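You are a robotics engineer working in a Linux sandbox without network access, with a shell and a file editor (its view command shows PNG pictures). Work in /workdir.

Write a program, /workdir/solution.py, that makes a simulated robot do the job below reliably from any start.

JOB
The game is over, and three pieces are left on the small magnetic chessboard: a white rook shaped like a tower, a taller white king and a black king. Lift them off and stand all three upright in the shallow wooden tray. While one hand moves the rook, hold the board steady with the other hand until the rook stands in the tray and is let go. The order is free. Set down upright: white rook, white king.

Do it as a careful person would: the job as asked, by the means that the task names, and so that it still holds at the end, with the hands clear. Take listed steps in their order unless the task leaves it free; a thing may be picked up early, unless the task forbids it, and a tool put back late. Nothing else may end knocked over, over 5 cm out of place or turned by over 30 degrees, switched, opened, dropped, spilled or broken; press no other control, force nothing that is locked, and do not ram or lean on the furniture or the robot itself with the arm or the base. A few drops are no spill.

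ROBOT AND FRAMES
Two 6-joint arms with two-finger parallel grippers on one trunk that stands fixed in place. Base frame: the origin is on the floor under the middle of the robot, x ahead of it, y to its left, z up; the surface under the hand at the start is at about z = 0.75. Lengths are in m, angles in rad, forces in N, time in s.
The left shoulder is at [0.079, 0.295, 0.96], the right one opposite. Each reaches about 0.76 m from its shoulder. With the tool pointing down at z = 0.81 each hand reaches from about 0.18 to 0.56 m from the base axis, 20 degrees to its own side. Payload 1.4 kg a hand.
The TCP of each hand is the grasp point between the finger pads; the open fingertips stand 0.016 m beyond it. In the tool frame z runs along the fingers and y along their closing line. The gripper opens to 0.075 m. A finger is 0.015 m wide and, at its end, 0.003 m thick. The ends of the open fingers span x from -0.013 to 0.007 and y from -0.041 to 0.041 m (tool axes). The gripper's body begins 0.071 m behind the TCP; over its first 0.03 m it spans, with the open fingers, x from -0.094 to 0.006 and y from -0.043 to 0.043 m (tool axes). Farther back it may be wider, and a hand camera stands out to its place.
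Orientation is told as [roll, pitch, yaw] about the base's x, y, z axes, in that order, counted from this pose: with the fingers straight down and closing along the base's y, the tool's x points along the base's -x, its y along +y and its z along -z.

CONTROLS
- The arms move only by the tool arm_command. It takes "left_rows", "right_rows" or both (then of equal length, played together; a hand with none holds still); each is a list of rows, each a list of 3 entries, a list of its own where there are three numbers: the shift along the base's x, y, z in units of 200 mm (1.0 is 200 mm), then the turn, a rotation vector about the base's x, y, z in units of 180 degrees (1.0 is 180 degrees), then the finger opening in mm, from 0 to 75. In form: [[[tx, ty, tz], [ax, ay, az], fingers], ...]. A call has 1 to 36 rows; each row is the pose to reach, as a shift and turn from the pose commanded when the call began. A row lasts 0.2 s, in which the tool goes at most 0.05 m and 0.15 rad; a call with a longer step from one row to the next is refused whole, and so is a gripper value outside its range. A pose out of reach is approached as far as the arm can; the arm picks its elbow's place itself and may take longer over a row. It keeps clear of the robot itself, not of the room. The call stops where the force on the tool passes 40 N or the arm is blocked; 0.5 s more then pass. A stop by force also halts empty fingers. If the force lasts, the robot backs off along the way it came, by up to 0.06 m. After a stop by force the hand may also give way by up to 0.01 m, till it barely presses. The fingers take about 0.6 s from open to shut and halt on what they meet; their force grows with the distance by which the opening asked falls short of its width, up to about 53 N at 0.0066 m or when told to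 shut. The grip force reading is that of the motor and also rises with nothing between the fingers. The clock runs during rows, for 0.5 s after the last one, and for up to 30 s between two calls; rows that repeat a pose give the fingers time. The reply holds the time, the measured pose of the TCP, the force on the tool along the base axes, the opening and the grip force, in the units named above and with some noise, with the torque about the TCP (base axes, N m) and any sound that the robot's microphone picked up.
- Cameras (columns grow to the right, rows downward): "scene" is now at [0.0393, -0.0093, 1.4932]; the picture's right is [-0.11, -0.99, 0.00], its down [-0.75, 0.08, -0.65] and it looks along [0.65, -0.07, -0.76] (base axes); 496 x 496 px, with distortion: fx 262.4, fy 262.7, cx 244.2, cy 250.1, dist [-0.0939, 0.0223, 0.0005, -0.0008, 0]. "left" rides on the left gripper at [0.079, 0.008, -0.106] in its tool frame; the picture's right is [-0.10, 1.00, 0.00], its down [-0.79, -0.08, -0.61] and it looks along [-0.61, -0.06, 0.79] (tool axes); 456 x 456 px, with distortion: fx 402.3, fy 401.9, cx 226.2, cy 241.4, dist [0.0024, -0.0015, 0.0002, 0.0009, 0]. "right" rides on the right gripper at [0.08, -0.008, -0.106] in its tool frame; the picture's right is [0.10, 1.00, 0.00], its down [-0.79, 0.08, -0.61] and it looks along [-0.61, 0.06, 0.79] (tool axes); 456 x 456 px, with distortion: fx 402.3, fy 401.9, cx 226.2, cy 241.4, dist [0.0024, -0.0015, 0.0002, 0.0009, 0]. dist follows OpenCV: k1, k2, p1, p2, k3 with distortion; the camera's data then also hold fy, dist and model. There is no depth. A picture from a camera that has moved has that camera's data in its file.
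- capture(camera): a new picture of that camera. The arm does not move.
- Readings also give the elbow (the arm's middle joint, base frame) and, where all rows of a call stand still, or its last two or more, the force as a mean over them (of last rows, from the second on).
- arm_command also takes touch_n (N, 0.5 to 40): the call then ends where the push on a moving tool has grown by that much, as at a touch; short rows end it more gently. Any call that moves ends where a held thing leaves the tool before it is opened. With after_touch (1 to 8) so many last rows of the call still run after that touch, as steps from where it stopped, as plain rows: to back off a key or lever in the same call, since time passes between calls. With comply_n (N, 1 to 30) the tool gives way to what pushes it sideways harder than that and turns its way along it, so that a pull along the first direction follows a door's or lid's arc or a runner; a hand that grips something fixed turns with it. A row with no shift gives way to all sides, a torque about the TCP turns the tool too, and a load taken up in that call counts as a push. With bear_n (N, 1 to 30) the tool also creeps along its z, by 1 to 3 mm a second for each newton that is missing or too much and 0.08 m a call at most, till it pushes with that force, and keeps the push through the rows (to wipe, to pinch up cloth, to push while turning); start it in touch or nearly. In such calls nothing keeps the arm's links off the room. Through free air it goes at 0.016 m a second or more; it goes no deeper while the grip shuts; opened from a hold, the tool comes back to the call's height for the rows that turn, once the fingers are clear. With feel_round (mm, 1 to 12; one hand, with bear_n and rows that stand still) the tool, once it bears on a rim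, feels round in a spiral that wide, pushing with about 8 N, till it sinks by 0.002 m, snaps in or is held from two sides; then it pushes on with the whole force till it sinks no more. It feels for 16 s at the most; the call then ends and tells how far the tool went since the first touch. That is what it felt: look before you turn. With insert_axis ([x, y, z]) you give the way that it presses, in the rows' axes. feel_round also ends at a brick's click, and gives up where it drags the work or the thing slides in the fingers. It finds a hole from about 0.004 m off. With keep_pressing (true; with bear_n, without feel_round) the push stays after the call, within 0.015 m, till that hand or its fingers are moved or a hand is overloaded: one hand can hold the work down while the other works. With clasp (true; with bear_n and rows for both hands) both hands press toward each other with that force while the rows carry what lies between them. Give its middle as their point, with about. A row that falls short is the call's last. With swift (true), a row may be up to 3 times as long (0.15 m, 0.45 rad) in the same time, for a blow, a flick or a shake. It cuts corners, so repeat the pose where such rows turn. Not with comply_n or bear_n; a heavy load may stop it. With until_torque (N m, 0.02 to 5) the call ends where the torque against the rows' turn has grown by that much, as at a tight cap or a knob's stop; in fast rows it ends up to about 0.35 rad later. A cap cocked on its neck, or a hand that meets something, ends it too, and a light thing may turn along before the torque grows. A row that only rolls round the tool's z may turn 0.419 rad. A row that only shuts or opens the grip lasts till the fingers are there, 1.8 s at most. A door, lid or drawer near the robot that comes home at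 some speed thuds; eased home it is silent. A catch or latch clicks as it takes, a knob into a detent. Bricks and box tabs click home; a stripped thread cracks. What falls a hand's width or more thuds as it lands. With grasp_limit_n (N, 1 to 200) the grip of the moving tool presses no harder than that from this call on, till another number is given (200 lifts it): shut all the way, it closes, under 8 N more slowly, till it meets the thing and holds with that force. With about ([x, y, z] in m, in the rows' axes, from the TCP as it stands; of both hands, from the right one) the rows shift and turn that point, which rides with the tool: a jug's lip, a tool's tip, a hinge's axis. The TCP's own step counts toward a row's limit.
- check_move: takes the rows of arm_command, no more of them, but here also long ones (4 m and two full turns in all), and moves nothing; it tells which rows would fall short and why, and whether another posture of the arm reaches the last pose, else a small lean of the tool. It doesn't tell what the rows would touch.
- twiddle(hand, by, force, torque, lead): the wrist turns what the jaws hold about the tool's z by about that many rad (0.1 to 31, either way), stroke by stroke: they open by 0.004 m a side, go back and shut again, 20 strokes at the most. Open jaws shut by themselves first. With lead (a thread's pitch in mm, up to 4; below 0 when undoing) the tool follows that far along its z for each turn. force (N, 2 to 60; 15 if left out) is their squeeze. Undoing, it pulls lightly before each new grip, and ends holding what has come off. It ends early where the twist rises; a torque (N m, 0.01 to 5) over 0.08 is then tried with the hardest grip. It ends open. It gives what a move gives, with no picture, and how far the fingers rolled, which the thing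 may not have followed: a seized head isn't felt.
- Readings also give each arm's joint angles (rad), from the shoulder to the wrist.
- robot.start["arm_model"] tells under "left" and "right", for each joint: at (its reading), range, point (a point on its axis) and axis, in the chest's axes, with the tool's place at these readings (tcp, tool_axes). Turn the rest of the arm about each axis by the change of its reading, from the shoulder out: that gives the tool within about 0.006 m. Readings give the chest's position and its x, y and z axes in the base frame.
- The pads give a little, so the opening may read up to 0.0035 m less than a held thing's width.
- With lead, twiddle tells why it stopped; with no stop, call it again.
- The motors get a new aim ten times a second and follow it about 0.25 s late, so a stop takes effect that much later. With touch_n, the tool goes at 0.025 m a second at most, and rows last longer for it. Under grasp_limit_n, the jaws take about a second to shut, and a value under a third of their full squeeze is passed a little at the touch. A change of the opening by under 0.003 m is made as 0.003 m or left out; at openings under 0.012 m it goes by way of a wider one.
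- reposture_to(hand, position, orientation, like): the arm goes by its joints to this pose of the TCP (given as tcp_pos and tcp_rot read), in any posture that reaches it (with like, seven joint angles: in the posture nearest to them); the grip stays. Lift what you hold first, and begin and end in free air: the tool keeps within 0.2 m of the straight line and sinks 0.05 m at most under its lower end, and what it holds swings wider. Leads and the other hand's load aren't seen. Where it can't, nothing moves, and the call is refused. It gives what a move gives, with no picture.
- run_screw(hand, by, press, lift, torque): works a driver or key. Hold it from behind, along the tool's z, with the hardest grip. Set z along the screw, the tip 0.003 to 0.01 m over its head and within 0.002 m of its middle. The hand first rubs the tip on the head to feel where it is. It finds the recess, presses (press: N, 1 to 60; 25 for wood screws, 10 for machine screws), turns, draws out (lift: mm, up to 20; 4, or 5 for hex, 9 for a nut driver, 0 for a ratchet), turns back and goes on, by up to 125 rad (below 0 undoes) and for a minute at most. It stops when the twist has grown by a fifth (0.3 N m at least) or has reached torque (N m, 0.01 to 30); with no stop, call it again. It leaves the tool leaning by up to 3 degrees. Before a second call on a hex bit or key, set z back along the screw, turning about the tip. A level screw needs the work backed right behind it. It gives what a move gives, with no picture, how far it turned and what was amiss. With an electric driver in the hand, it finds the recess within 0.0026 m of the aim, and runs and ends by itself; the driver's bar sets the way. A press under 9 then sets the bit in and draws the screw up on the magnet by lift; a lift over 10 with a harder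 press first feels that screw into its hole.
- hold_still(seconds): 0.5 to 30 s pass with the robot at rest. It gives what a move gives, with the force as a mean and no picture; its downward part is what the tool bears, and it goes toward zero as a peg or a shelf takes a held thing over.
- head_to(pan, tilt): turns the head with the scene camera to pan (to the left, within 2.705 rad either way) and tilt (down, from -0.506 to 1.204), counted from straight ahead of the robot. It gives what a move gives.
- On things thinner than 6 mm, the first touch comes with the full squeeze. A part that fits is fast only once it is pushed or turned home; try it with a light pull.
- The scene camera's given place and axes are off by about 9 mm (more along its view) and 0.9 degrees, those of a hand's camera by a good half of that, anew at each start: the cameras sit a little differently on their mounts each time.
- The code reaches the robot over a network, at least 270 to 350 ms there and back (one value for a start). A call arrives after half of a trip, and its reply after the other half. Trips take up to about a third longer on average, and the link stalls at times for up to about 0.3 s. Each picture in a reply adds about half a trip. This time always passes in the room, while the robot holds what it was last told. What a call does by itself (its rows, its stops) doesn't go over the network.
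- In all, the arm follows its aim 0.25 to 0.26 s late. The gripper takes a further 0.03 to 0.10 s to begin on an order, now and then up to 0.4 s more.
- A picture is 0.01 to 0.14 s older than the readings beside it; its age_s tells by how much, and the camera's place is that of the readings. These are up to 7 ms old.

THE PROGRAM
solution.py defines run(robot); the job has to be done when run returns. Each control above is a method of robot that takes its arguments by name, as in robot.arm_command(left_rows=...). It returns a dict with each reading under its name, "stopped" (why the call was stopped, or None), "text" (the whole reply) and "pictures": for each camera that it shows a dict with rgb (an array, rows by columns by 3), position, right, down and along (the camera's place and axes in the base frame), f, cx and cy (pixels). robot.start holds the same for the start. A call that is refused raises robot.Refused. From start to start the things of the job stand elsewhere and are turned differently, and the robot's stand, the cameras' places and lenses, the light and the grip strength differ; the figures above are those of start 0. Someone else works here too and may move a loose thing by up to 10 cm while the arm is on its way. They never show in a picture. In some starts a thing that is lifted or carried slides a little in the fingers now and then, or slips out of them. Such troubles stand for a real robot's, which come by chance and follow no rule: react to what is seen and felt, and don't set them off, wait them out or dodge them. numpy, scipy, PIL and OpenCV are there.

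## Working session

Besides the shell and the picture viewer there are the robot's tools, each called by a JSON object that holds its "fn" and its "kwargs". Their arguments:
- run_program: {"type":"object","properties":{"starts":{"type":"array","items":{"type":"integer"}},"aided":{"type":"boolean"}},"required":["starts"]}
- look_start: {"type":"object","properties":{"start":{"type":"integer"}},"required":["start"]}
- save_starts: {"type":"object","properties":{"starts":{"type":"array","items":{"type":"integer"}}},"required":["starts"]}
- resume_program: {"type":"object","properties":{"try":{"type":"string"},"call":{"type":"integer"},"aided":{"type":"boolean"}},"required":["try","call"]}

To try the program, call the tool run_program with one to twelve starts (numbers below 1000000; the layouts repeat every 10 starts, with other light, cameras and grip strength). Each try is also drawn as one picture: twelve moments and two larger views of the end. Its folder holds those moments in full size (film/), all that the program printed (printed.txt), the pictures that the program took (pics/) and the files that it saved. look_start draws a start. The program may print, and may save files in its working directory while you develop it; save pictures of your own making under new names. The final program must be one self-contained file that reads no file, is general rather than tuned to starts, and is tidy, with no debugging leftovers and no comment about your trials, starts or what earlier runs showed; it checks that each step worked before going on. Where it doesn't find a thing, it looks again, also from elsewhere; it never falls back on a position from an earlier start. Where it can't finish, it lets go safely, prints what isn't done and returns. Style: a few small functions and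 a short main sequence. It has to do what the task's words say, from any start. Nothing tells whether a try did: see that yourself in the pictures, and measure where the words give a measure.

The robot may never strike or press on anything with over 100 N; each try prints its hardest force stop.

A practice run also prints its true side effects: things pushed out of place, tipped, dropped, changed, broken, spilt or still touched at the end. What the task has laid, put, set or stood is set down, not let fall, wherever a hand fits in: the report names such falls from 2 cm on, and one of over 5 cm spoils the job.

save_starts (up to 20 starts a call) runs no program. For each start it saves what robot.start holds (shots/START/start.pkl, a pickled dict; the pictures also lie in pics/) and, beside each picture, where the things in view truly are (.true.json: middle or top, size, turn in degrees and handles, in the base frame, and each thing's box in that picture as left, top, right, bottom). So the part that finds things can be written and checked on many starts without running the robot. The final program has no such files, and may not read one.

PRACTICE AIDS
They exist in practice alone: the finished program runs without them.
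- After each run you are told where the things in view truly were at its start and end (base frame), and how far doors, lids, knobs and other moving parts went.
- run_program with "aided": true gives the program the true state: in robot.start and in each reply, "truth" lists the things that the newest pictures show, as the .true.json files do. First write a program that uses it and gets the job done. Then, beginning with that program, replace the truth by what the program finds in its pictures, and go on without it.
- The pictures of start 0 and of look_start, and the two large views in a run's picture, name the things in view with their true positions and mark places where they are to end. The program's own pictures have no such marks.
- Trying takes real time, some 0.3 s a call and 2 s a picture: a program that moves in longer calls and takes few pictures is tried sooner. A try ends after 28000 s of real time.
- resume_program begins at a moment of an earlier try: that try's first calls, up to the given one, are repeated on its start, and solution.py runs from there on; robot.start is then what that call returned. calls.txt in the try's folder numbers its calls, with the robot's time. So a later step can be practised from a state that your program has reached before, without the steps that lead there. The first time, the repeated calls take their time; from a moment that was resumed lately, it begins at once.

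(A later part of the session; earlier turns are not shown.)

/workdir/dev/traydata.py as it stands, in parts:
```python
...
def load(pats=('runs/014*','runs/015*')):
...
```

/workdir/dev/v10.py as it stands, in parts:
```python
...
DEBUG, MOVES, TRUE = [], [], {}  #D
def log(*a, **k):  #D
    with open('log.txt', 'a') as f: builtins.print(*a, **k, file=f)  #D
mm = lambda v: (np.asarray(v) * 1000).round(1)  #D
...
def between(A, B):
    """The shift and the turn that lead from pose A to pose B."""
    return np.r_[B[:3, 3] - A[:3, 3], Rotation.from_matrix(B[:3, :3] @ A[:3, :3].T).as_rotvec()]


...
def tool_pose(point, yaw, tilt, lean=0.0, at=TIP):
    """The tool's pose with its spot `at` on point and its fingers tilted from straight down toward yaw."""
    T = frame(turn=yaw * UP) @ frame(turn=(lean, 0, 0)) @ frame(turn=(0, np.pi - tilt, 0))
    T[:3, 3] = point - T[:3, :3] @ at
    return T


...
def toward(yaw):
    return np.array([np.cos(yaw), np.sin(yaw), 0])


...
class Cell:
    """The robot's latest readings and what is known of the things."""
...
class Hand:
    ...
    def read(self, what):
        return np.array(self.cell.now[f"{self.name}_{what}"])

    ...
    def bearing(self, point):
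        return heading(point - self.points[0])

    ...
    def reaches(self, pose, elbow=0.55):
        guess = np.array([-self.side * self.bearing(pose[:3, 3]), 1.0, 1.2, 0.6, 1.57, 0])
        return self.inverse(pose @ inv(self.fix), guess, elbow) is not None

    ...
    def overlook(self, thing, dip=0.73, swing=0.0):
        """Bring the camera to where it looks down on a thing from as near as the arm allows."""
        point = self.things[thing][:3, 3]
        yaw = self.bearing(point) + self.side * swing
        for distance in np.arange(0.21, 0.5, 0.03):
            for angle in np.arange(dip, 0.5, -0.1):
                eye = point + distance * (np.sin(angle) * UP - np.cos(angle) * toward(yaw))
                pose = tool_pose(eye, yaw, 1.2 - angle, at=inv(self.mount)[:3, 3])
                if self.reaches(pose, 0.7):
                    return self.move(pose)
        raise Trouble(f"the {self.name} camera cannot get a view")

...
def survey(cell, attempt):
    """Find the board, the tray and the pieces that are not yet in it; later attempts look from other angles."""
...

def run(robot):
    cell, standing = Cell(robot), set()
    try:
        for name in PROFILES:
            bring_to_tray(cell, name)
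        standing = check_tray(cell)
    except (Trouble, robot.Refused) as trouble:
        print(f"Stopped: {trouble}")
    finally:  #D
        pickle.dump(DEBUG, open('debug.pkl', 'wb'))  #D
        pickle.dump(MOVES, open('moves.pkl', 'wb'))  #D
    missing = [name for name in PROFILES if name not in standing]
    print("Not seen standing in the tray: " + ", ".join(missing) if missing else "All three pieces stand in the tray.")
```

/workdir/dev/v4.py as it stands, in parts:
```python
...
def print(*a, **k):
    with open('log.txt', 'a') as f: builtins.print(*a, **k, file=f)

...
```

View /tmp/o.png

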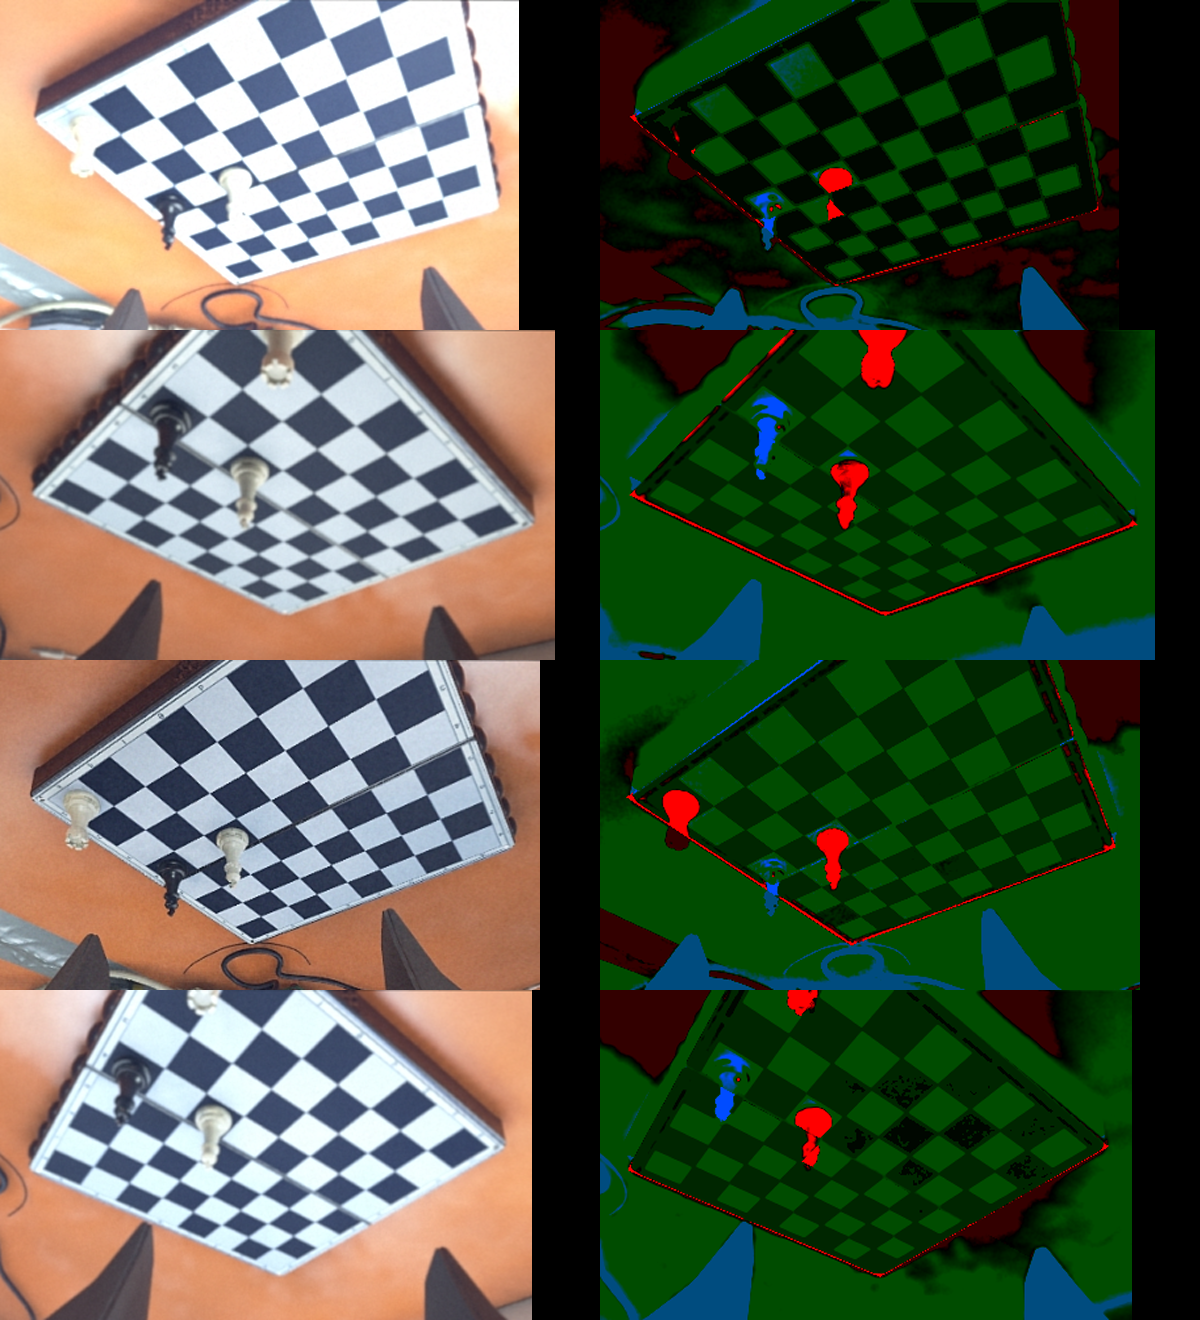

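```bash
cd /workdir; sed -i 's/pose = tool_pose(eye, yaw, 1.2 - angle, at=/pose = tool_pose(eye, yaw, 1.05 - angle, at=/; s/for distance in np.arange(0.21, 0.5, 0.03):/for distance in np.arange(0.22, 0.5, 0.03):/' dev/v10.py; grep -n "1.05 - angle\|arange(0.22" dev/v10.py
python3 - <<'EOF'
s=open('/workdir/dev/v10.py').read()
a=s.index('def run(robot):')
s=s[:a]+'''def run(robot):
    cell = Cell(robot)
    try:
        for attempt in (0, 2, 4):
            survey(cell, attempt)
    finally:
        pickle.dump(DEBUG, open('debug.pkl', 'wb'))
'''
open('/workdir/solution.py','w').write(s)
EOF
```

```text
657:        for distance in np.arange(0.22, 0.5, 0.03):
660:                pose = tool_pose(eye, yaw, 1.05 - angle, at=inv(self.mount)[:3, 3])
```

{"fn": "run_program", "kwargs": {"starts": [428,421,213,424,406,427], "aided": true}}

```text
start 428: the program ran to its end; ended at 102 s after 42 calls; force stops 0; side effects: none; picture: runs/034_start428/film.png
truly, at the start (base frame, m): folding chessboard middle [0.516, 0.1, 0.755], turned -90.0 degrees; piece tray top [0.343, -0.052, 0.754], turned -71.0 degrees; white king middle [0.542, 0.077, 0.773], turned -90.0 degrees; wooden piece tray middle [0.343, -0.052, 0.757], turned -71.0 degrees; white serial lead middle [0.537, -0.178, 0.755]; clock lever middle [0.458, -0.32, 0.8], turned to 3.5 degrees (shut -4.0, open 4.0); chess clock middle [0.445, -0.32, 0.773], turned -90.0 degrees; white jack plug middle [0.515, -0.264, 0.754], turned 9.0 degrees; grey serial plug middle [0.606, -0.098, 0.766], turned -47.0 degrees; beige serial lead middle [0.608, -0.134, 0.754]; yellow gender changer middle [0.637, -0.07, 0.766], turned -47.0 degrees; far chessboard half middle [0.585, 0.1, 0.758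], turned to -0.0 degrees (shut 180.0, open 0.0); thin wire offcut middle [0.64, 0.014, 0.75]; round power plug middle [0.679, -0.004, 0.814], turned -90.0 degrees; beige serial plug middle [0.661, -0.042, 0.761], turned -90.0 degrees; relay board middle [0.673, -0.108, 0.758], turned -110.0 degrees
truly, at the end (base frame, m): white rook middle [0.496, 0.046, 0.77], turned -98.0 degrees; folding chessboard middle [0.516, 0.1, 0.755], turned -90.0 degrees; piece tray top [0.343, -0.052, 0.754], turned -71.0 degrees; black king middle [0.542, 0.046, 0.773], turned -90.0 degrees; white king middle [0.542, 0.077, 0.773], turned -90.0 degrees; clock lever middle [0.458, -0.32, 0.8], turned to 3.5 degrees (shut -4.0, open 4.0); clock start and pause key middle [0.415, -0.302, 0.767], slid to -0.0 (shut 0.0, open 0.002); clock plus one minute key middle [0.415, -0.326, 0.767], slid to -0.0 (shut 0.0, open 0.002); clock reset key middle [0.415, -0.35, 0.767], slid to -0.0 (shut 0.0, open 0.002); chess clock middle [0.445, -0.32, 0.773], turned -90.0 degrees; white jack plug middle [0.515, -0.264, 0.754], turned 9.0 degrees; wooden piece tray middle [0.343, -0.052, 0.757], turned -71.0 degrees; white serial lead middle [0.537, -0.178, 0.755]; carton lid middle [0.598, 0.424, 0.833], turned to -0.0 degrees (shut 0.0, open 150.0); tester ping key middle [0.597, -0.284, 0.777], slid to -0.0 (shut 0.0, open 0.002); tester clear key middle [0.597, -0.326, 0.777], slid to -0.0 (shut 0.0, open 0.002)
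truly, parts that move: clock lever turns from -4 (shut) to 4 (open) degrees: 3.5 at the start, 3.5 to 3.5 on the way, 3.5 at the end; far chessboard half turns from 180 (shut) to 0 (open) degrees: -0 at the start, -0 to -0 on the way, -0 at the end; carton lid turns from 0 (shut) to 150 (open) degrees: -0 at the start, -0 to -0 on the way, -0 at the end; clock start and pause key slides from 0 (shut) to 2 (open) mm: -0 at the start, -0 to -0 on the way, -0 at the end; clock plus one minute key slides from 0 (shut) to 2 (open) mm: -0 at the start, -0 to -0 on the way, -0 at the end; clock reset key slides from 0 (shut) to 2 (open) mm: -0 at the start, -0 to -0 on the way, -0 at the end; tester ping key slides from 0 (shut) to 2 (open) mm: -0 at the start, -0 to -0 on the way, -0 at the end; tester clear key slides from 0 (shut) to 2 (open) mm: -0 at the start, -0 to -0 on the way, -0 at the end

start 421: the program crashed; ended at 58 s after 25 calls; force stops 0; side effects: none; picture: runs/034_start421/film.png
truly, at the start (base frame, m): white rook middle [0.646, 0.096, 0.77], turned -98.0 degrees; folding chessboard middle [0.666, 0.15, 0.755], turned -90.0 degrees; piece tray top [0.478, -0.063, 0.754], turned -158.0 degrees; black king middle [0.692, 0.096, 0.773], turned -90.0 degrees; white king middle [0.692, 0.127, 0.773], turned -90.0 degrees; wooden piece tray middle [0.478, -0.063, 0.757], turned -158.0 degrees; far chessboard half middle [0.735, 0.15, 0.758], turned to -0.0 degrees (shut 180.0, open 0.0); chess clock middle [0.595, -0.27, 0.773], turned -90.0 degrees
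truly, at the end (base frame, m): white rook middle [0.646, 0.096, 0.77], turned -98.0 degrees; folding chessboard middle [0.666, 0.15, 0.755], turned -90.0 degrees; piece tray top [0.478, -0.063, 0.754], turned -158.0 degrees; black king middle [0.692, 0.096, 0.773], turned -90.0 degrees; white king middle [0.692, 0.127, 0.773], turned -90.0 degrees; clock reset key middle [0.565, -0.3, 0.767], slid to -0.0 (shut 0.0, open 0.002); clock plus one minute key middle [0.565, -0.276, 0.767], slid to -0.0 (shut 0.0, open 0.002); clock start and pause key middle [0.565, -0.252, 0.767], slid to -0.0 (shut 0.0, open 0.002); clock lever middle [0.608, -0.27, 0.8], turned to 3.5 degrees (shut -4.0, open 4.0); chess clock middle [0.595, -0.27, 0.773], turned -90.0 degrees; wooden piece tray middle [0.478, -0.063, 0.757], turned -158.0 degrees; kitchen scale middle [0.655, -0.47, 0.759], turned -90.0 degrees
truly, parts that move: far chessboard half turns from 180 (shut) to 0 (open) degrees: -0 at the start, -0 to -0 on the way, -0 at the end; clock lever turns from -4 (shut) to 4 (open) degrees: 3.5 at the start, 3.5 to 3.5 on the way, 3.5 at the end; clock reset key slides from 0 (shut) to 2 (open) mm: -0 at the start, -0 to -0 on the way, -0 at the end; clock plus one minute key slides from 0 (shut) to 2 (open) mm: -0 at the start, -0 to -0 on the way, -0 at the end; clock start and pause key slides from 0 (shut) to 2 (open) mm: -0 at the start, -0 to -0 on the way, -0 at the end
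Traceback (most recent call last):
  File "solution.py", line 1008, in run
    survey(cell, attempt)
    ~~~~~~^^^^^^^^^^^^^^^
  File "solution.py", line 820, in survey
    sights = [inspect_board(cell, hand, np.roll(OUTLOOKS, -(attempt // 2), axis=0)) for hand in cell.hands]
              ~~~~~~~~~~~~~^^^^^^^^^^^^^^^^^^^^^^^^^^^^^^^^^^^^^^^^^^^^^^^^^^^^^^^^
  File "solution.py", line 800, in inspect_board
    hand.overlook("board", *outlook)
    ~~~~~~~~~~~~~^^^^^^^^^^^^^^^^^^^
  File "solution.py", line 663, in overlook
    raise Trouble(f"the {self.name} camera cannot get a view")
<run_path>.Trouble: the right camera cannot get a view

start 213: the program ran to its end; ended at 107 s after 42 calls; force stops 0; side effects: none; picture: runs/034_start213/film.png
truly, at the start (base frame, m): white rook middle [0.646, -0.004, 0.77], turned -98.0 degrees; folding chessboard middle [0.666, 0.05, 0.755], turned -90.0 degrees; piece tray top [0.513, 0.01, 0.754], turned -131.0 degrees; black king middle [0.692, -0.004, 0.773], turned -90.0 degrees; white king middle [0.692, 0.027, 0.773], turned -90.0 degrees; wooden piece tray middle [0.513, 0.01, 0.757], turned -131.0 degrees; far chessboard half middle [0.735, 0.05, 0.758], turned to -0.0 degrees (shut 180.0, open 0.0); chess clock middle [0.595, -0.37, 0.773], turned -90.0 degrees; white serial lead middle [0.687, -0.228, 0.755]
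truly, at the end (base frame, m): white rook middle [0.646, -0.004, 0.77], turned -98.0 degrees; folding chessboard middle [0.666, 0.05, 0.755], turned -90.0 degrees; piece tray top [0.513, 0.01, 0.754], turned -131.0 degrees; black king middle [0.692, -0.004, 0.773], turned -90.0 degrees; white king middle [0.692, 0.027, 0.773], turned -90.0 degrees; clock start and pause key middle [0.565, -0.352, 0.767], slid to -0.0 (shut 0.0, open 0.002); clock plus one minute key middle [0.565, -0.376, 0.767], slid to -0.0 (shut 0.0, open 0.002); clock reset key middle [0.565, -0.4, 0.767], slid to -0.0 (shut 0.0, open 0.002); clock lever middle [0.608, -0.37, 0.8], turned to 3.5 degrees (shut -4.0, open 4.0); chess clock middle [0.595, -0.37, 0.773], turned -90.0 degrees; wooden piece tray middle [0.513, 0.01, 0.757], turned -131.0 degrees; white serial lead middle [0.687, -0.228, 0.755]
truly, parts that move: far chessboard half turns from 180 (shut) to 0 (open) degrees: -0 at the start, -0 to -0 on the way, -0 at the end; clock lever turns from -4 (shut) to 4 (open) degrees: 3.5 at the start, 3.5 to 3.5 on the way, 3.5 at the end; carton lid turns from 0 (shut) to 150 (open) degrees: -0 at the start, -0 to -0 on the way, -0 at the end; clock start and pause key slides from 0 (shut) to 2 (open) mm: -0 at the start, -0 to -0 on the way, -0 at the end; clock plus one minute key slides from 0 (shut) to 2 (open) mm: -0 at the start, -0 to -0 on the way, -0 at the end; clock reset key slides from 0 (shut) to 2 (open) mm: -0 at the start, -0 to -0 on the way, -0 at the end

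start 424: the program ran to its end; ended at 99 s after 42 calls; force stops 0; side effects: none; picture: runs/034_start424/film.png
truly, at the start (base frame, m): white rook middle [0.496, -0.004, 0.77], turned -98.0 degrees; folding chessboard middle [0.516, 0.05, 0.755], turned -90.0 degrees; piece tray top [0.423, -0.241, 0.754], turned -13.0 degrees; black king middle [0.542, -0.004, 0.773], turned -90.0 degrees; white king middle [0.542, 0.027, 0.773], turned -90.0 degrees; wooden piece tray middle [0.423, -0.241, 0.757], turned -13.0 degrees; clock start and pause key middle [0.415, -0.352, 0.767], slid to -0.0 (shut 0.0, open 0.002); clock lever middle [0.458, -0.37, 0.8], turned to 3.5 degrees (shut -4.0, open 4.0); white serial lead middle [0.537, -0.228, 0.755]; chess clock middle [0.445, -0.37, 0.773], turned -90.0 degrees; far chessboard half middle [0.585, 0.05, 0.758], turned to -0.0 degrees (shut 180.0, open 0.0); white jack plug middle [0.515, -0.314, 0.754], turned 9.0 degrees; grey serial plug middle [0.606, -0.148, 0.766], turned -47.0 degrees; beige serial lead middle [0.608, -0.184, 0.754]; yellow gender changer middle [0.637, -0.12, 0.766], turned -47.0 degrees; carton lid middle [0.599, 0.374, 0.833], turned to -0.0 degrees (shut 0.0, open 150.0)
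truly, at the end (base frame, m): white rook middle [0.496, -0.004, 0.77], turned -98.0 degrees; folding chessboard middle [0.516, 0.05, 0.755], turned -90.0 degrees; piece tray top [0.423, -0.241, 0.754], turned -13.0 degrees; black king middle [0.542, -0.004, 0.773], turned -90.0 degrees; white king middle [0.542, 0.027, 0.773], turned -90.0 degrees; clock start and pause key middle [0.415, -0.352, 0.767], slid to -0.0 (shut 0.0, open 0.002); clock lever middle [0.458, -0.37, 0.8], turned to 3.5 degrees (shut -4.0, open 4.0); clock plus one minute key middle [0.415, -0.376, 0.767], slid to -0.0 (shut 0.0, open 0.002); clock reset key middle [0.415, -0.4, 0.767], slid to -0.0 (shut 0.0, open 0.002); wooden piece tray middle [0.423, -0.241, 0.757], turned -13.0 degrees; chess clock middle [0.445, -0.37, 0.773], turned -90.0 degrees; white jack plug middle [0.515, -0.314, 0.754], turned 9.0 degrees; white serial lead middle [0.537, -0.228, 0.755]; carton lid middle [0.599, 0.374, 0.833], turned to -0.0 degrees (shut 0.0, open 150.0); tester ping key middle [0.597, -0.334, 0.777], slid to -0.0 (shut 0.0, open 0.002); tester clear key middle [0.597, -0.376, 0.777], slid to -0.0 (shut 0.0, open 0.002)
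truly, parts that move: clock start and pause key slides from 0 (shut) to 2 (open) mm: -0 at the start, -0 to -0 on the way, -0 at the end; clock lever turns from -4 (shut) to 4 (open) degrees: 3.5 at the start, 3.5 to 3.5 on the way, 3.5 at the end; far chessboard half turns from 180 (shut) to 0 (open) degrees: -0 at the start, -0 to -0 on the way, -0 at the end; carton lid turns from 0 (shut) to 150 (open) degrees: -0 at the start, -0 to -0 on the way, -0 at the end; tester clear key slides from 0 (shut) to 2 (open) mm: -0 at the start, -0 to -0 on the way, -0 at the end; clock plus one minute key slides from 0 (shut) to 2 (open) mm: -0 at the start, -0 to -0 on the way, -0 at the end; clock reset key slides from 0 (shut) to 2 (open) mm: -0 at the start, -0 to -0 on the way, -0 at the end; tester ping key slides from 0 (shut) to 2 (open) mm: -0 at the start, -0 to -0 on the way, -0 at the end

start 406: the program ran to its end; ended at 105 s after 42 calls; force stops 0; side effects: none; picture: runs/034_start406/film.png
truly, at the start (base frame, m): folding chessboard middle [0.566, 0.1, 0.755], turned -90.0 degrees; piece tray top [0.349, -0.046, 0.754], turned -162.0 degrees; wooden piece tray middle [0.349, -0.046, 0.757], turned -162.0 degrees; clock start and pause key middle [0.465, -0.302, 0.767], slid to -0.0 (shut 0.0, open 0.002); clock lever middle [0.508, -0.32, 0.8], turned to 3.5 degrees (shut -4.0, open 4.0); clock plus one minute key middle [0.465, -0.326, 0.767], slid to -0.0 (shut 0.0, open 0.002); chess clock middle [0.495, -0.32, 0.773], turned -90.0 degrees; clock reset key middle [0.465, -0.35, 0.767], slid to -0.0 (shut 0.0, open 0.002); far chessboard half middle [0.635, 0.1, 0.758], turned to -0.0 degrees (shut 180.0, open 0.0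); white serial lead middle [0.587, -0.178, 0.755]; white jack plug middle [0.565, -0.264, 0.754], turned 9.0 degrees; carton lid middle [0.649, 0.424, 0.833], turned to -0.0 degrees (shut 0.0, open 150.0); white carton middle [0.649, 0.43, 0.791], turned -90.0 degrees; beige serial lead middle [0.658, -0.134, 0.754]; grey serial plug middle [0.656, -0.098, 0.766], turned -47.0 degrees; thin wire offcut middle [0.69, 0.014, 0.75]
truly, at the end (base frame, m): white rook middle [0.546, 0.046, 0.77], turned -98.0 degrees; folding chessboard middle [0.566, 0.1, 0.755], turned -90.0 degrees; piece tray top [0.349, -0.046, 0.754], turned -162.0 degrees; black king middle [0.592, 0.046, 0.773], turned -90.0 degrees; white king middle [0.592, 0.077, 0.773], turned -90.0 degrees; clock start and pause key middle [0.465, -0.302, 0.767], slid to -0.0 (shut 0.0, open 0.002); clock plus one minute key middle [0.465, -0.326, 0.767], slid to -0.0 (shut 0.0, open 0.002); clock reset key middle [0.465, -0.35, 0.767], slid to -0.0 (shut 0.0, open 0.002); clock lever middle [0.508, -0.32, 0.8], turned to 3.5 degrees (shut -4.0, open 4.0); chess clock middle [0.495, -0.32, 0.773], turned -90.0 degrees; wooden piece tray middle [0.349, -0.046, 0.757], turned -162.0 degrees; white serial lead middle [0.587, -0.178, 0.755]; carton lid middle [0.649, 0.424, 0.833], turned to -0.0 degrees (shut 0.0, open 150.0); tester ping key middle [0.647, -0.284, 0.777], slid to -0.0 (shut 0.0, open 0.002); tester clear key middle [0.647, -0.326, 0.777], slid to -0.0 (shut 0.0, open 0.002); kitchen scale middle [0.555, -0.52, 0.759], turned -90.0 degrees
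truly, parts that move: clock start and pause key slides from 0 (shut) to 2 (open) mm: -0 at the start, -0 to -0 on the way, -0 at the end; clock lever turns from -4 (shut) to 4 (open) degrees: 3.5 at the start, 3.5 to 3.5 on the way, 3.5 at the end; clock plus one minute key slides from 0 (shut) to 2 (open) mm: -0 at the start, -0 to -0 on the way, -0 at the end; clock reset key slides from 0 (shut) to 2 (open) mm: -0 at the start, -0 to -0 on the way, -0 at the end; far chessboard half turns from 180 (shut) to 0 (open) degrees: -0 at the start, -0 to -0 on the way, -0 at the end; carton lid turns from 0 (shut) to 150 (open) degrees: -0 at the start, -0 to -0 on the way, -0 at the end; kitchen scale tare button slides from 0 (shut) to 2 (open) mm: -0 at the start, -0 to -0 on the way, -0 at the end; tester ping key slides from 0 (shut) to 2 (open) mm: -0 at the start, -0 to -0 on the way, -0 at the end

start 427: the program ran to its end; ended at 105 s after 42 calls; force stops 0; side effects: none; picture: runs/034_start427/film.png
truly, at the start (base frame, m): white rook middle [0.496, 0.096, 0.77], turned -98.0 degrees; folding chessboard middle [0.516, 0.15, 0.755], turned -90.0 degrees; piece tray top [0.326, -0.02, 0.754], turned -95.0 degrees; black king middle [0.542, 0.096, 0.773], turned -90.0 degrees; white king middle [0.542, 0.127, 0.773], turned -90.0 degrees; wooden piece tray middle [0.326, -0.02, 0.757], turned -95.0 degrees; far chessboard half middle [0.585, 0.15, 0.758], turned to -0.0 degrees (shut 180.0, open 0.0); clock start and pause key middle [0.415, -0.252, 0.767], slid to -0.0 (shut 0.0, open 0.002); clock lever middle [0.458, -0.27, 0.8], turned to 3.5 degrees (shut -4.0, open 4.0); clock plus one minute key middle [0.415, -0.276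, 0.767], slid to -0.0 (shut 0.0, open 0.002); chess clock middle [0.445, -0.27, 0.773], turned -90.0 degrees; clock reset key middle [0.415, -0.3, 0.767], slid to -0.0 (shut 0.0, open 0.002); white serial lead middle [0.537, -0.128, 0.755]; white jack plug middle [0.515, -0.214, 0.754], turned 9.0 degrees; thin wire offcut middle [0.64, 0.064, 0.75]; carton lid middle [0.599, 0.474, 0.833], turned to -0.0 degrees (shut 0.0, open 150.0)
truly, at the end (base frame, m): white rook middle [0.496, 0.096, 0.77], turned -98.0 degrees; folding chessboard middle [0.516, 0.15, 0.755], turned -90.0 degrees; piece tray top [0.326, -0.02, 0.754], turned -95.0 degrees; black king middle [0.542, 0.096, 0.773], turned -90.0 degrees; white king middle [0.542, 0.127, 0.773], turned -90.0 degrees; clock lever middle [0.458, -0.27, 0.8], turned to 3.5 degrees (shut -4.0, open 4.0); clock reset key middle [0.415, -0.3, 0.767], slid to -0.0 (shut 0.0, open 0.002); clock plus one minute key middle [0.415, -0.276, 0.767], slid to -0.0 (shut 0.0, open 0.002); clock start and pause key middle [0.415, -0.252, 0.767], slid to -0.0 (shut 0.0, open 0.002); chess clock middle [0.445, -0.27, 0.773], turned -90.0 degrees; white jack plug middle [0.515, -0.214, 0.754], turned 9.0 degrees; kitchen scale middle [0.505, -0.47, 0.759], turned -90.0 degrees; tester clear key middle [0.597, -0.276, 0.777], slid to -0.0 (shut 0.0, open 0.002); wooden piece tray middle [0.326, -0.02, 0.757], turned -95.0 degrees; tester ping key middle [0.597, -0.234, 0.777], slid to -0.0 (shut 0.0, open 0.002); white serial lead middle [0.537, -0.128, 0.755]
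truly, parts that move: far chessboard half turns from 180 (shut) to 0 (open) degrees: -0 at the start, -0 to -0 on the way, -0 at the end; clock start and pause key slides from 0 (shut) to 2 (open) mm: -0 at the start, -0 to -0 on the way, -0 at the end; clock lever turns from -4 (shut) to 4 (open) degrees: 3.5 at the start, 3.5 to 3.5 on the way, 3.5 at the end; clock plus one minute key slides from 0 (shut) to 2 (open) mm: -0 at the start, -0 to -0 on the way, -0 at the end; clock reset key slides from 0 (shut) to 2 (open) mm: -0 at the start, -0 to -0 on the way, -0 at the end; carton lid turns from 0 (shut) to 150 (open) degrees: -0 at the start, -0 to -0 on the way, -0 at the end; kitchen scale tare button slides from 0 (shut) to 2 (open) mm: -0 at the start, -0 to -0 on the way, -0 at the end; tester clear key slides from 0 (shut) to 2 (open) mm: -0 at the start, -0 to -0 on the way, -0 at the end
```

```bash
cd /workdir; cp dev/v10.py solution.py; for f in runs/034*/log.txt; do echo $f; grep -h "pieces\|no sight\|tips" $f | cut -c1-150; done
cat > /tmp/reach.py <<'EOF'
import pickle,sys,numpy as np,types
sys.path.insert(0,'dev'); import v10 as M
st=pickle.load(open('shots/421/start.pkl','rb'))
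cell=M.Cell(types.SimpleNamespace(start=st))
for hand in cell.hands:
  for pt in [(0.73,0.16),(0.70,0.15),(0.76,0.2),(0.73,0.05),(0.65,0.1),(0.55,0.15),(0.5,0.0),(0.33,-0.02),(0.42,-0.24),(0.51,0.01)]:
    point=np.array([*pt,0.761]); out=[]
    for off in (1.2,1.05):
      for dip,swing in M.OUTLOOKS:
        yaw=hand.bearing(point)+hand.side*swing; r='--'
        for distance in np.arange(0.22,0.6,0.03):
            for angle in np.arange(dip,0.5,-0.1):
                eye=point+distance*(np.sin(angle)*M.UP-np.cos(angle)*M.toward(yaw))
                if r=='--' and hand.reaches(M.tool_pose(eye,yaw,off-angle,at=np.linalg.inv(hand.mount)[:3,3]),0.7): r=f'{distance:.2f}/{angle:.2f}'
        out.append(r.ljust(9))
    print(hand.name[0],pt,*out)
EOF
python3 /tmp/reach.py
```

```text
runs/034_start213/log.txt
tips 0.994 [-0.  -0.1  0.   0.1]
tips 0.981 [ 0.  -0.2 -0.   0.2]
pieces {'white king': (0.67, [-7.6, -22.8]), 'black king': (0.51, [-8.4, -54.4]), 'white rook': (0.49, [-54.0, -54.0])} [1.6, 1.67]
pieces {'white rook': (0.65, [-54.0, -53.6]), 'black king': (0.46, [-9.2, -54.4]), 'white king': (0.8, [-7.2, -22.8])} [1.91, 1.91]
pieces {'white king': (0.74, [-7.6, -23.2]), 'black king': (0.49, [-8.4, -54.4]), 'white rook': (0.48, [-53.6, -54.0])} [1.63, 1.71]
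runs/034_start406/log.txt
tips 0.995 [ 0.   0.5 -0.  -0.5]
tips 0.989 [ 0. -0. -0.  0.]
pieces {'white rook': (0.92, [-54.4, -54.0]), 'black king': (0.58, [-8.0, -54.4]), 'white king': (0.82, [-7.6, -23.2])} [2.31, 2.22]
pieces {'white rook': (1.02, [-54.0, -54.0]), 'black king': (0.63, [-8.8, -54.4]), 'white king': (0.99, [-7.2, -23.2])} [2.64, 2.54]
pieces {'white rook': (0.79, [-54.4, -54.0]), 'black king': (0.53, [-8.0, -54.4]), 'white king': (0.82, [-7.6, -23.2])} [2.13, 2.13]
runs/034_start421/log.txt
tips 0.997 [ 0.1  0.8 -0.1 -0.8]
tips 0.99 [ 0.1 -0.7 -0.1  0.7]
pieces {'white rook': (0.64, [-54.0, -54.0]), 'black king': (0.48, [-8.4, -54.4]), 'white king': (0.43, [-7.2, -23.2])} [1.55, 1.45]
runs/034_start424/log.txt
tips 0.987 [ 0.  0. -0. -0.]
tips 0.859 [ 0.1 -0.9 -0.1  0.9]
pieces {'white king': (0.8, [-7.6, -23.2]), 'black king': (0.45, [-8.0, -54.4]), 'white rook': (0.75, [-54.0, -54.0])} [1.99, 1.99]
pieces {'white rook': (0.8, [-53.6, -54.0]), 'black king': (0.71, [-8.8, -54.0]), 'white king': (0.8, [-7.2, -23.2])} [2.32, 2.15]
pieces {'white rook': (0.71, [-54.0, -54.0]), 'black king': (0.42, [-8.0, -54.4]), 'white king': (0.84, [-7.6, -23.2])} [1.97, 1.97]
runs/034_start427/log.txt
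tips 0.993 [-0.  -0.1  0.   0.1]
tips 0.98 [-0.1  0.8  0.1 -0.8]
pieces {'white rook': (0.95, [-54.4, -53.6]), 'black king': (0.61, [-8.0, -54.4]), 'white king': (0.84, [-7.6, -22.8])} [2.4, 2.28]
pieces {'white rook': (0.98, [-53.6, -54.0]), 'black king': (0.7, [-8.8, -54.4]), 'white king': (0.94, [-7.2, -22.8])} [2.62, 2.53]
pieces {'white rook': (0.97, [-54.0, -54.0]), 'black king': (0.49, [-8.0, -54.4]), 'white king': (0.82, [-7.6, -22.8])} [2.28, 2.2]
runs/034_start428/log.txt
tips 0.987 [ 0.1  1.4 -0.1 -1.4]
tips 0.993 [-0.1  0.9  0.1 -0.9]
pieces {'white king': (0.72, [-7.6, -22.8]), 'black king': (0.48, [-8.0, -54.4]), 'white rook': (0.44, [-53.6, -53.2])} [1.58, 1.64]
pieces {'white rook': (0.48, [-53.2, -53.6]), 'black king': (0.68, [-8.8, -54.4]), 'white king': (0.47, [-7.2, -22.8])} [1.63, 1.63]
pieces {'white king': (0.57, [-7.6, -22.8]), 'black king': (0.56, [-8.8, -54.8]), 'white rook': (0.45, [-53.6, -53.2])} [1.51, 1.59]
l (0.73, 0.16) 0.22/0.53 0.25/0.55 0.25/0.55 0.25/0.53 0.31/0.55 0.28/0.55
l (0.7, 0.15) 0.22/0.53 0.22/0.55 0.22/0.55 0.22/0.53 0.25/0.55 0.22/0.55
l (0.76, 0.2) 0.25/0.53 0.31/0.55 0.28/0.55 0.28/0.53 0.34/0.55 0.31/0.55
l (0.73, 0.05) 0.28/0.53 0.31/0.55 0.28/0.55 0.31/0.53 0.34/0.55 0.31/0.55
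l (0.65, 0.1) 0.22/0.63 0.22/0.65 0.22/0.65 0.22/0.63 0.22/0.55 0.22/0.65
l (0.55, 0.15) 0.22/0.73 0.22/0.65 0.22/0.95 0.22/0.73 0.22/0.65 0.22/0.95
l (0.5, 0.0) 0.22/0.73 0.22/0.65 0.22/0.95 0.22/0.73 0.22/0.65 0.22/0.85
l (0.33, -0.02) 0.22/0.73 0.22/0.65 0.22/0.95 0.22/0.73 0.22/0.65 0.22/0.95
l (0.42, -0.24) 0.22/0.63 0.22/0.55 0.22/0.65 0.22/0.53 0.25/0.55 0.22/0.55
l (0.51, 0.01) 0.22/0.73 0.22/0.65 0.22/0.95 0.22/0.73 0.22/0.65 0.22/0.85
r (0.73, 0.16) 0.40/0.53 0.49/0.55 0.43/0.55 0.43/0.53 0.55/0.55 0.46/0.55
r (0.7, 0.15) 0.37/0.53 0.43/0.55 0.37/0.55 0.40/0.53 0.49/0.55 0.40/0.55
r (0.76, 0.2) 0.49/0.53 --        0.49/0.55 0.52/0.53 --        0.55/0.55
r (0.73, 0.05) 0.31/0.53 0.37/0.55 0.34/0.55 0.37/0.53 0.43/0.55 0.37/0.55
r (0.65, 0.1) 0.25/0.53 0.31/0.55 0.28/0.55 0.31/0.53 0.34/0.55 0.31/0.55
r (0.55, 0.15) 0.22/0.53 0.22/0.55 0.22/0.55 0.25/0.53 0.28/0.55 0.25/0.55
r (0.5, 0.0) 0.22/0.73 0.22/0.65 0.22/0.95 0.22/0.73 0.22/0.65 0.22/0.85
r (0.33, -0.02) 0.22/0.73 0.22/0.65 0.22/0.95 0.22/0.73 0.22/0.65 0.22/0.95
r (0.42, -0.24) 0.22/0.73 0.22/0.65 0.22/0.95 0.22/0.73 0.22/0.65 0.22/0.95
r (0.51, 0.01) 0.22/0.73 0.22/0.65 0.22/0.85 0.22/0.73 0.22/0.65 0.22/0.85
```

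```bash
cd /workdir; grep -h "^tips" runs/0[123]*/log.txt | awk '{print $2}' | sort -n | head -14 | tr '\n' ' '; grep -h "^tips" runs/0[123]*/log.txt | wc -l; python3 - <<'EOF'
import pickle,numpy as np,sys,cv2
sys.path.insert(0,'dev'); import v10 as M
for r in ('424','213','427','428'):
  A,B=(pickle.load(open(f'runs/{b}_start{r}/debug.pkl','rb')) for b in ('033','034'))
  print(r,[M.mm(M.between(np.linalg.inv(A[i]['mount']),np.linalg.inv(B[i]['mount']))[:3]) for i in (4,8)])
B=pickle.load(open('runs/034_start424/debug.pkl','rb')); st=pickle.load(open('shots/424/start.pkl','rb'))
ims=[st['pictures']['right']['rgb'],B[5]['picture']['rgb'],B[6]['picture']['rgb']]
cv2.imwrite('/tmp/o.png',np.hstack(ims)[...,::-1])
EOF
```

```text
0.859 0.925 0.93 0.935 0.941 0.95 0.951 0.954 0.956 0.956 0.959 0.959 0.96 0.962 229
424 [array([-0., -0., -0.]), array([0.1, 0.1, 0.4])]
213 [array([0., 0., 0.]), array([ 0. , -0. , -0.1])]
427 [array([0., 0., 0.]), array([0., 0., 0.])]
428 [array([-0.1, -0. ,  0.1]), array([-0.1,  0. ,  0.1])]
```

View /tmp/o.png

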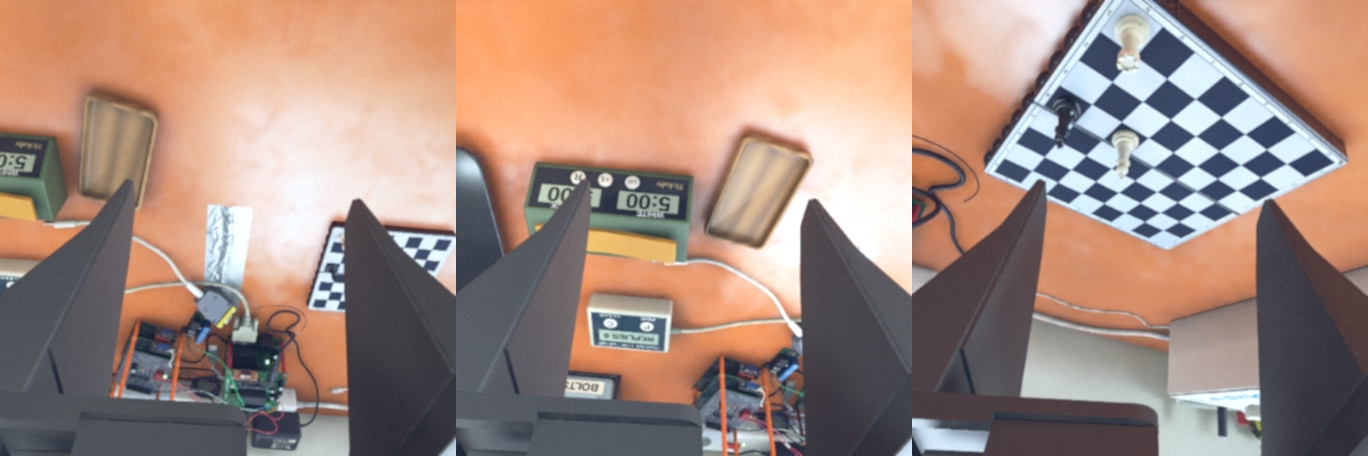

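```bash
cd /workdir; sed -i 's/pose = tool_pose(eye, yaw, 1.05 - angle, at=/pose = tool_pose(eye, yaw, 1.4 - 0.08 \/ distance - angle, at=/; s/for distance in np.arange(0.22, 0.5, 0.03):/for distance in np.arange(0.22, 0.7, 0.03):/' dev/v10.py; sed -n 652,665p dev/v10.py
cat > dev/strip.py <<'EOF'
import sys,ast,re
src=open(sys.argv[1]).read()
out=''.join(l for l in src.splitlines(True) if not l.rstrip().endswith('#D'))
open(sys.argv[2],'w').write(out)
tree=ast.parse(out)
for i,l in enumerate(out.splitlines(),1):
    if len(l)>120: print('long',i,len(l),l.strip()[:60])
names=[n.id for n in ast.walk(tree) if isinstance(n,ast.Name) and isinstance(n.ctx,ast.Load)]+[n.attr for n in ast.walk(tree) if isinstance(n,ast.Attribute) and isinstance(n.ctx,ast.Load)]
for n in ast.walk(tree):
    if isinstance(n,(ast.FunctionDef,ast.ClassDef)) and n.name not in names and n.name not in('run','__init__'): print('unused def',n.name)
    if isinstance(n,(ast.Import,ast.ImportFrom)):
        for a in n.names:
            if (a.asname or a.name) not in names: print('unused import',a.name)
    if isinstance(n,ast.FunctionDef):
        st={m.id for m in ast.walk(n) if isinstance(m,ast.Name) and isinstance(m.ctx,ast.Store)}|{a.arg for a in n.args.args}
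        ld={m.id for m in ast.walk(n) if isinstance(m,ast.Name) and isinstance(m.ctx,ast.Load)}
        if st-ld-{'_','self'}: print('unused local',n.name,st-ld-{'_','self'})
        if n.end_lineno-n.lineno>28: print('long function',n.name,n.end_lineno-n.lineno+1)
for n in tree.body:
    if isinstance(n,ast.Assign):
        for m in ast.walk(n.targets[0]):
            if isinstance(m,ast.Name) and m.id not in names: print('unused const',m.id)
for w in ('log(','DEBUG','truth','pickle','mm(','open('):
    if w in out: print('leftover',w)
print(len(out.splitlines()),'lines')
EOF
python3 dev/strip.py dev/v10.py /tmp/final.py
```

```text
    def overlook(self, thing, dip=0.73, swing=0.0):
        """Bring the camera to where it looks down on a thing from as near as the arm allows."""
        point = self.things[thing][:3, 3]
        yaw = self.bearing(point) + self.side * swing
        for distance in np.arange(0.22, 0.7, 0.03):
            for angle in np.arange(dip, 0.5, -0.1):
                eye = point + distance * (np.sin(angle) * UP - np.cos(angle) * toward(yaw))
                pose = tool_pose(eye, yaw, 1.4 - 0.08 / distance - angle, at=inv(self.mount)[:3, 3])
                if self.reaches(pose, 0.7):
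                    return self.move(pose)
        raise Trouble(f"the {self.name} camera cannot get a view")

    def search(self, thing, pose, pace):
long 315 125 points = (np.c_[core + (TRAY_CORNER + r) * out, np.full(coun
long 384 123 on_light, on_dark = (cv2.dilate(np.uint8(mask), np.ones((3, 
long 805 126 poses = (tool_pose(tip, hand.bearing(tip) + 0.2 * hand.side,
unused local pick {'seen'}
leftover log(
969 lines
```

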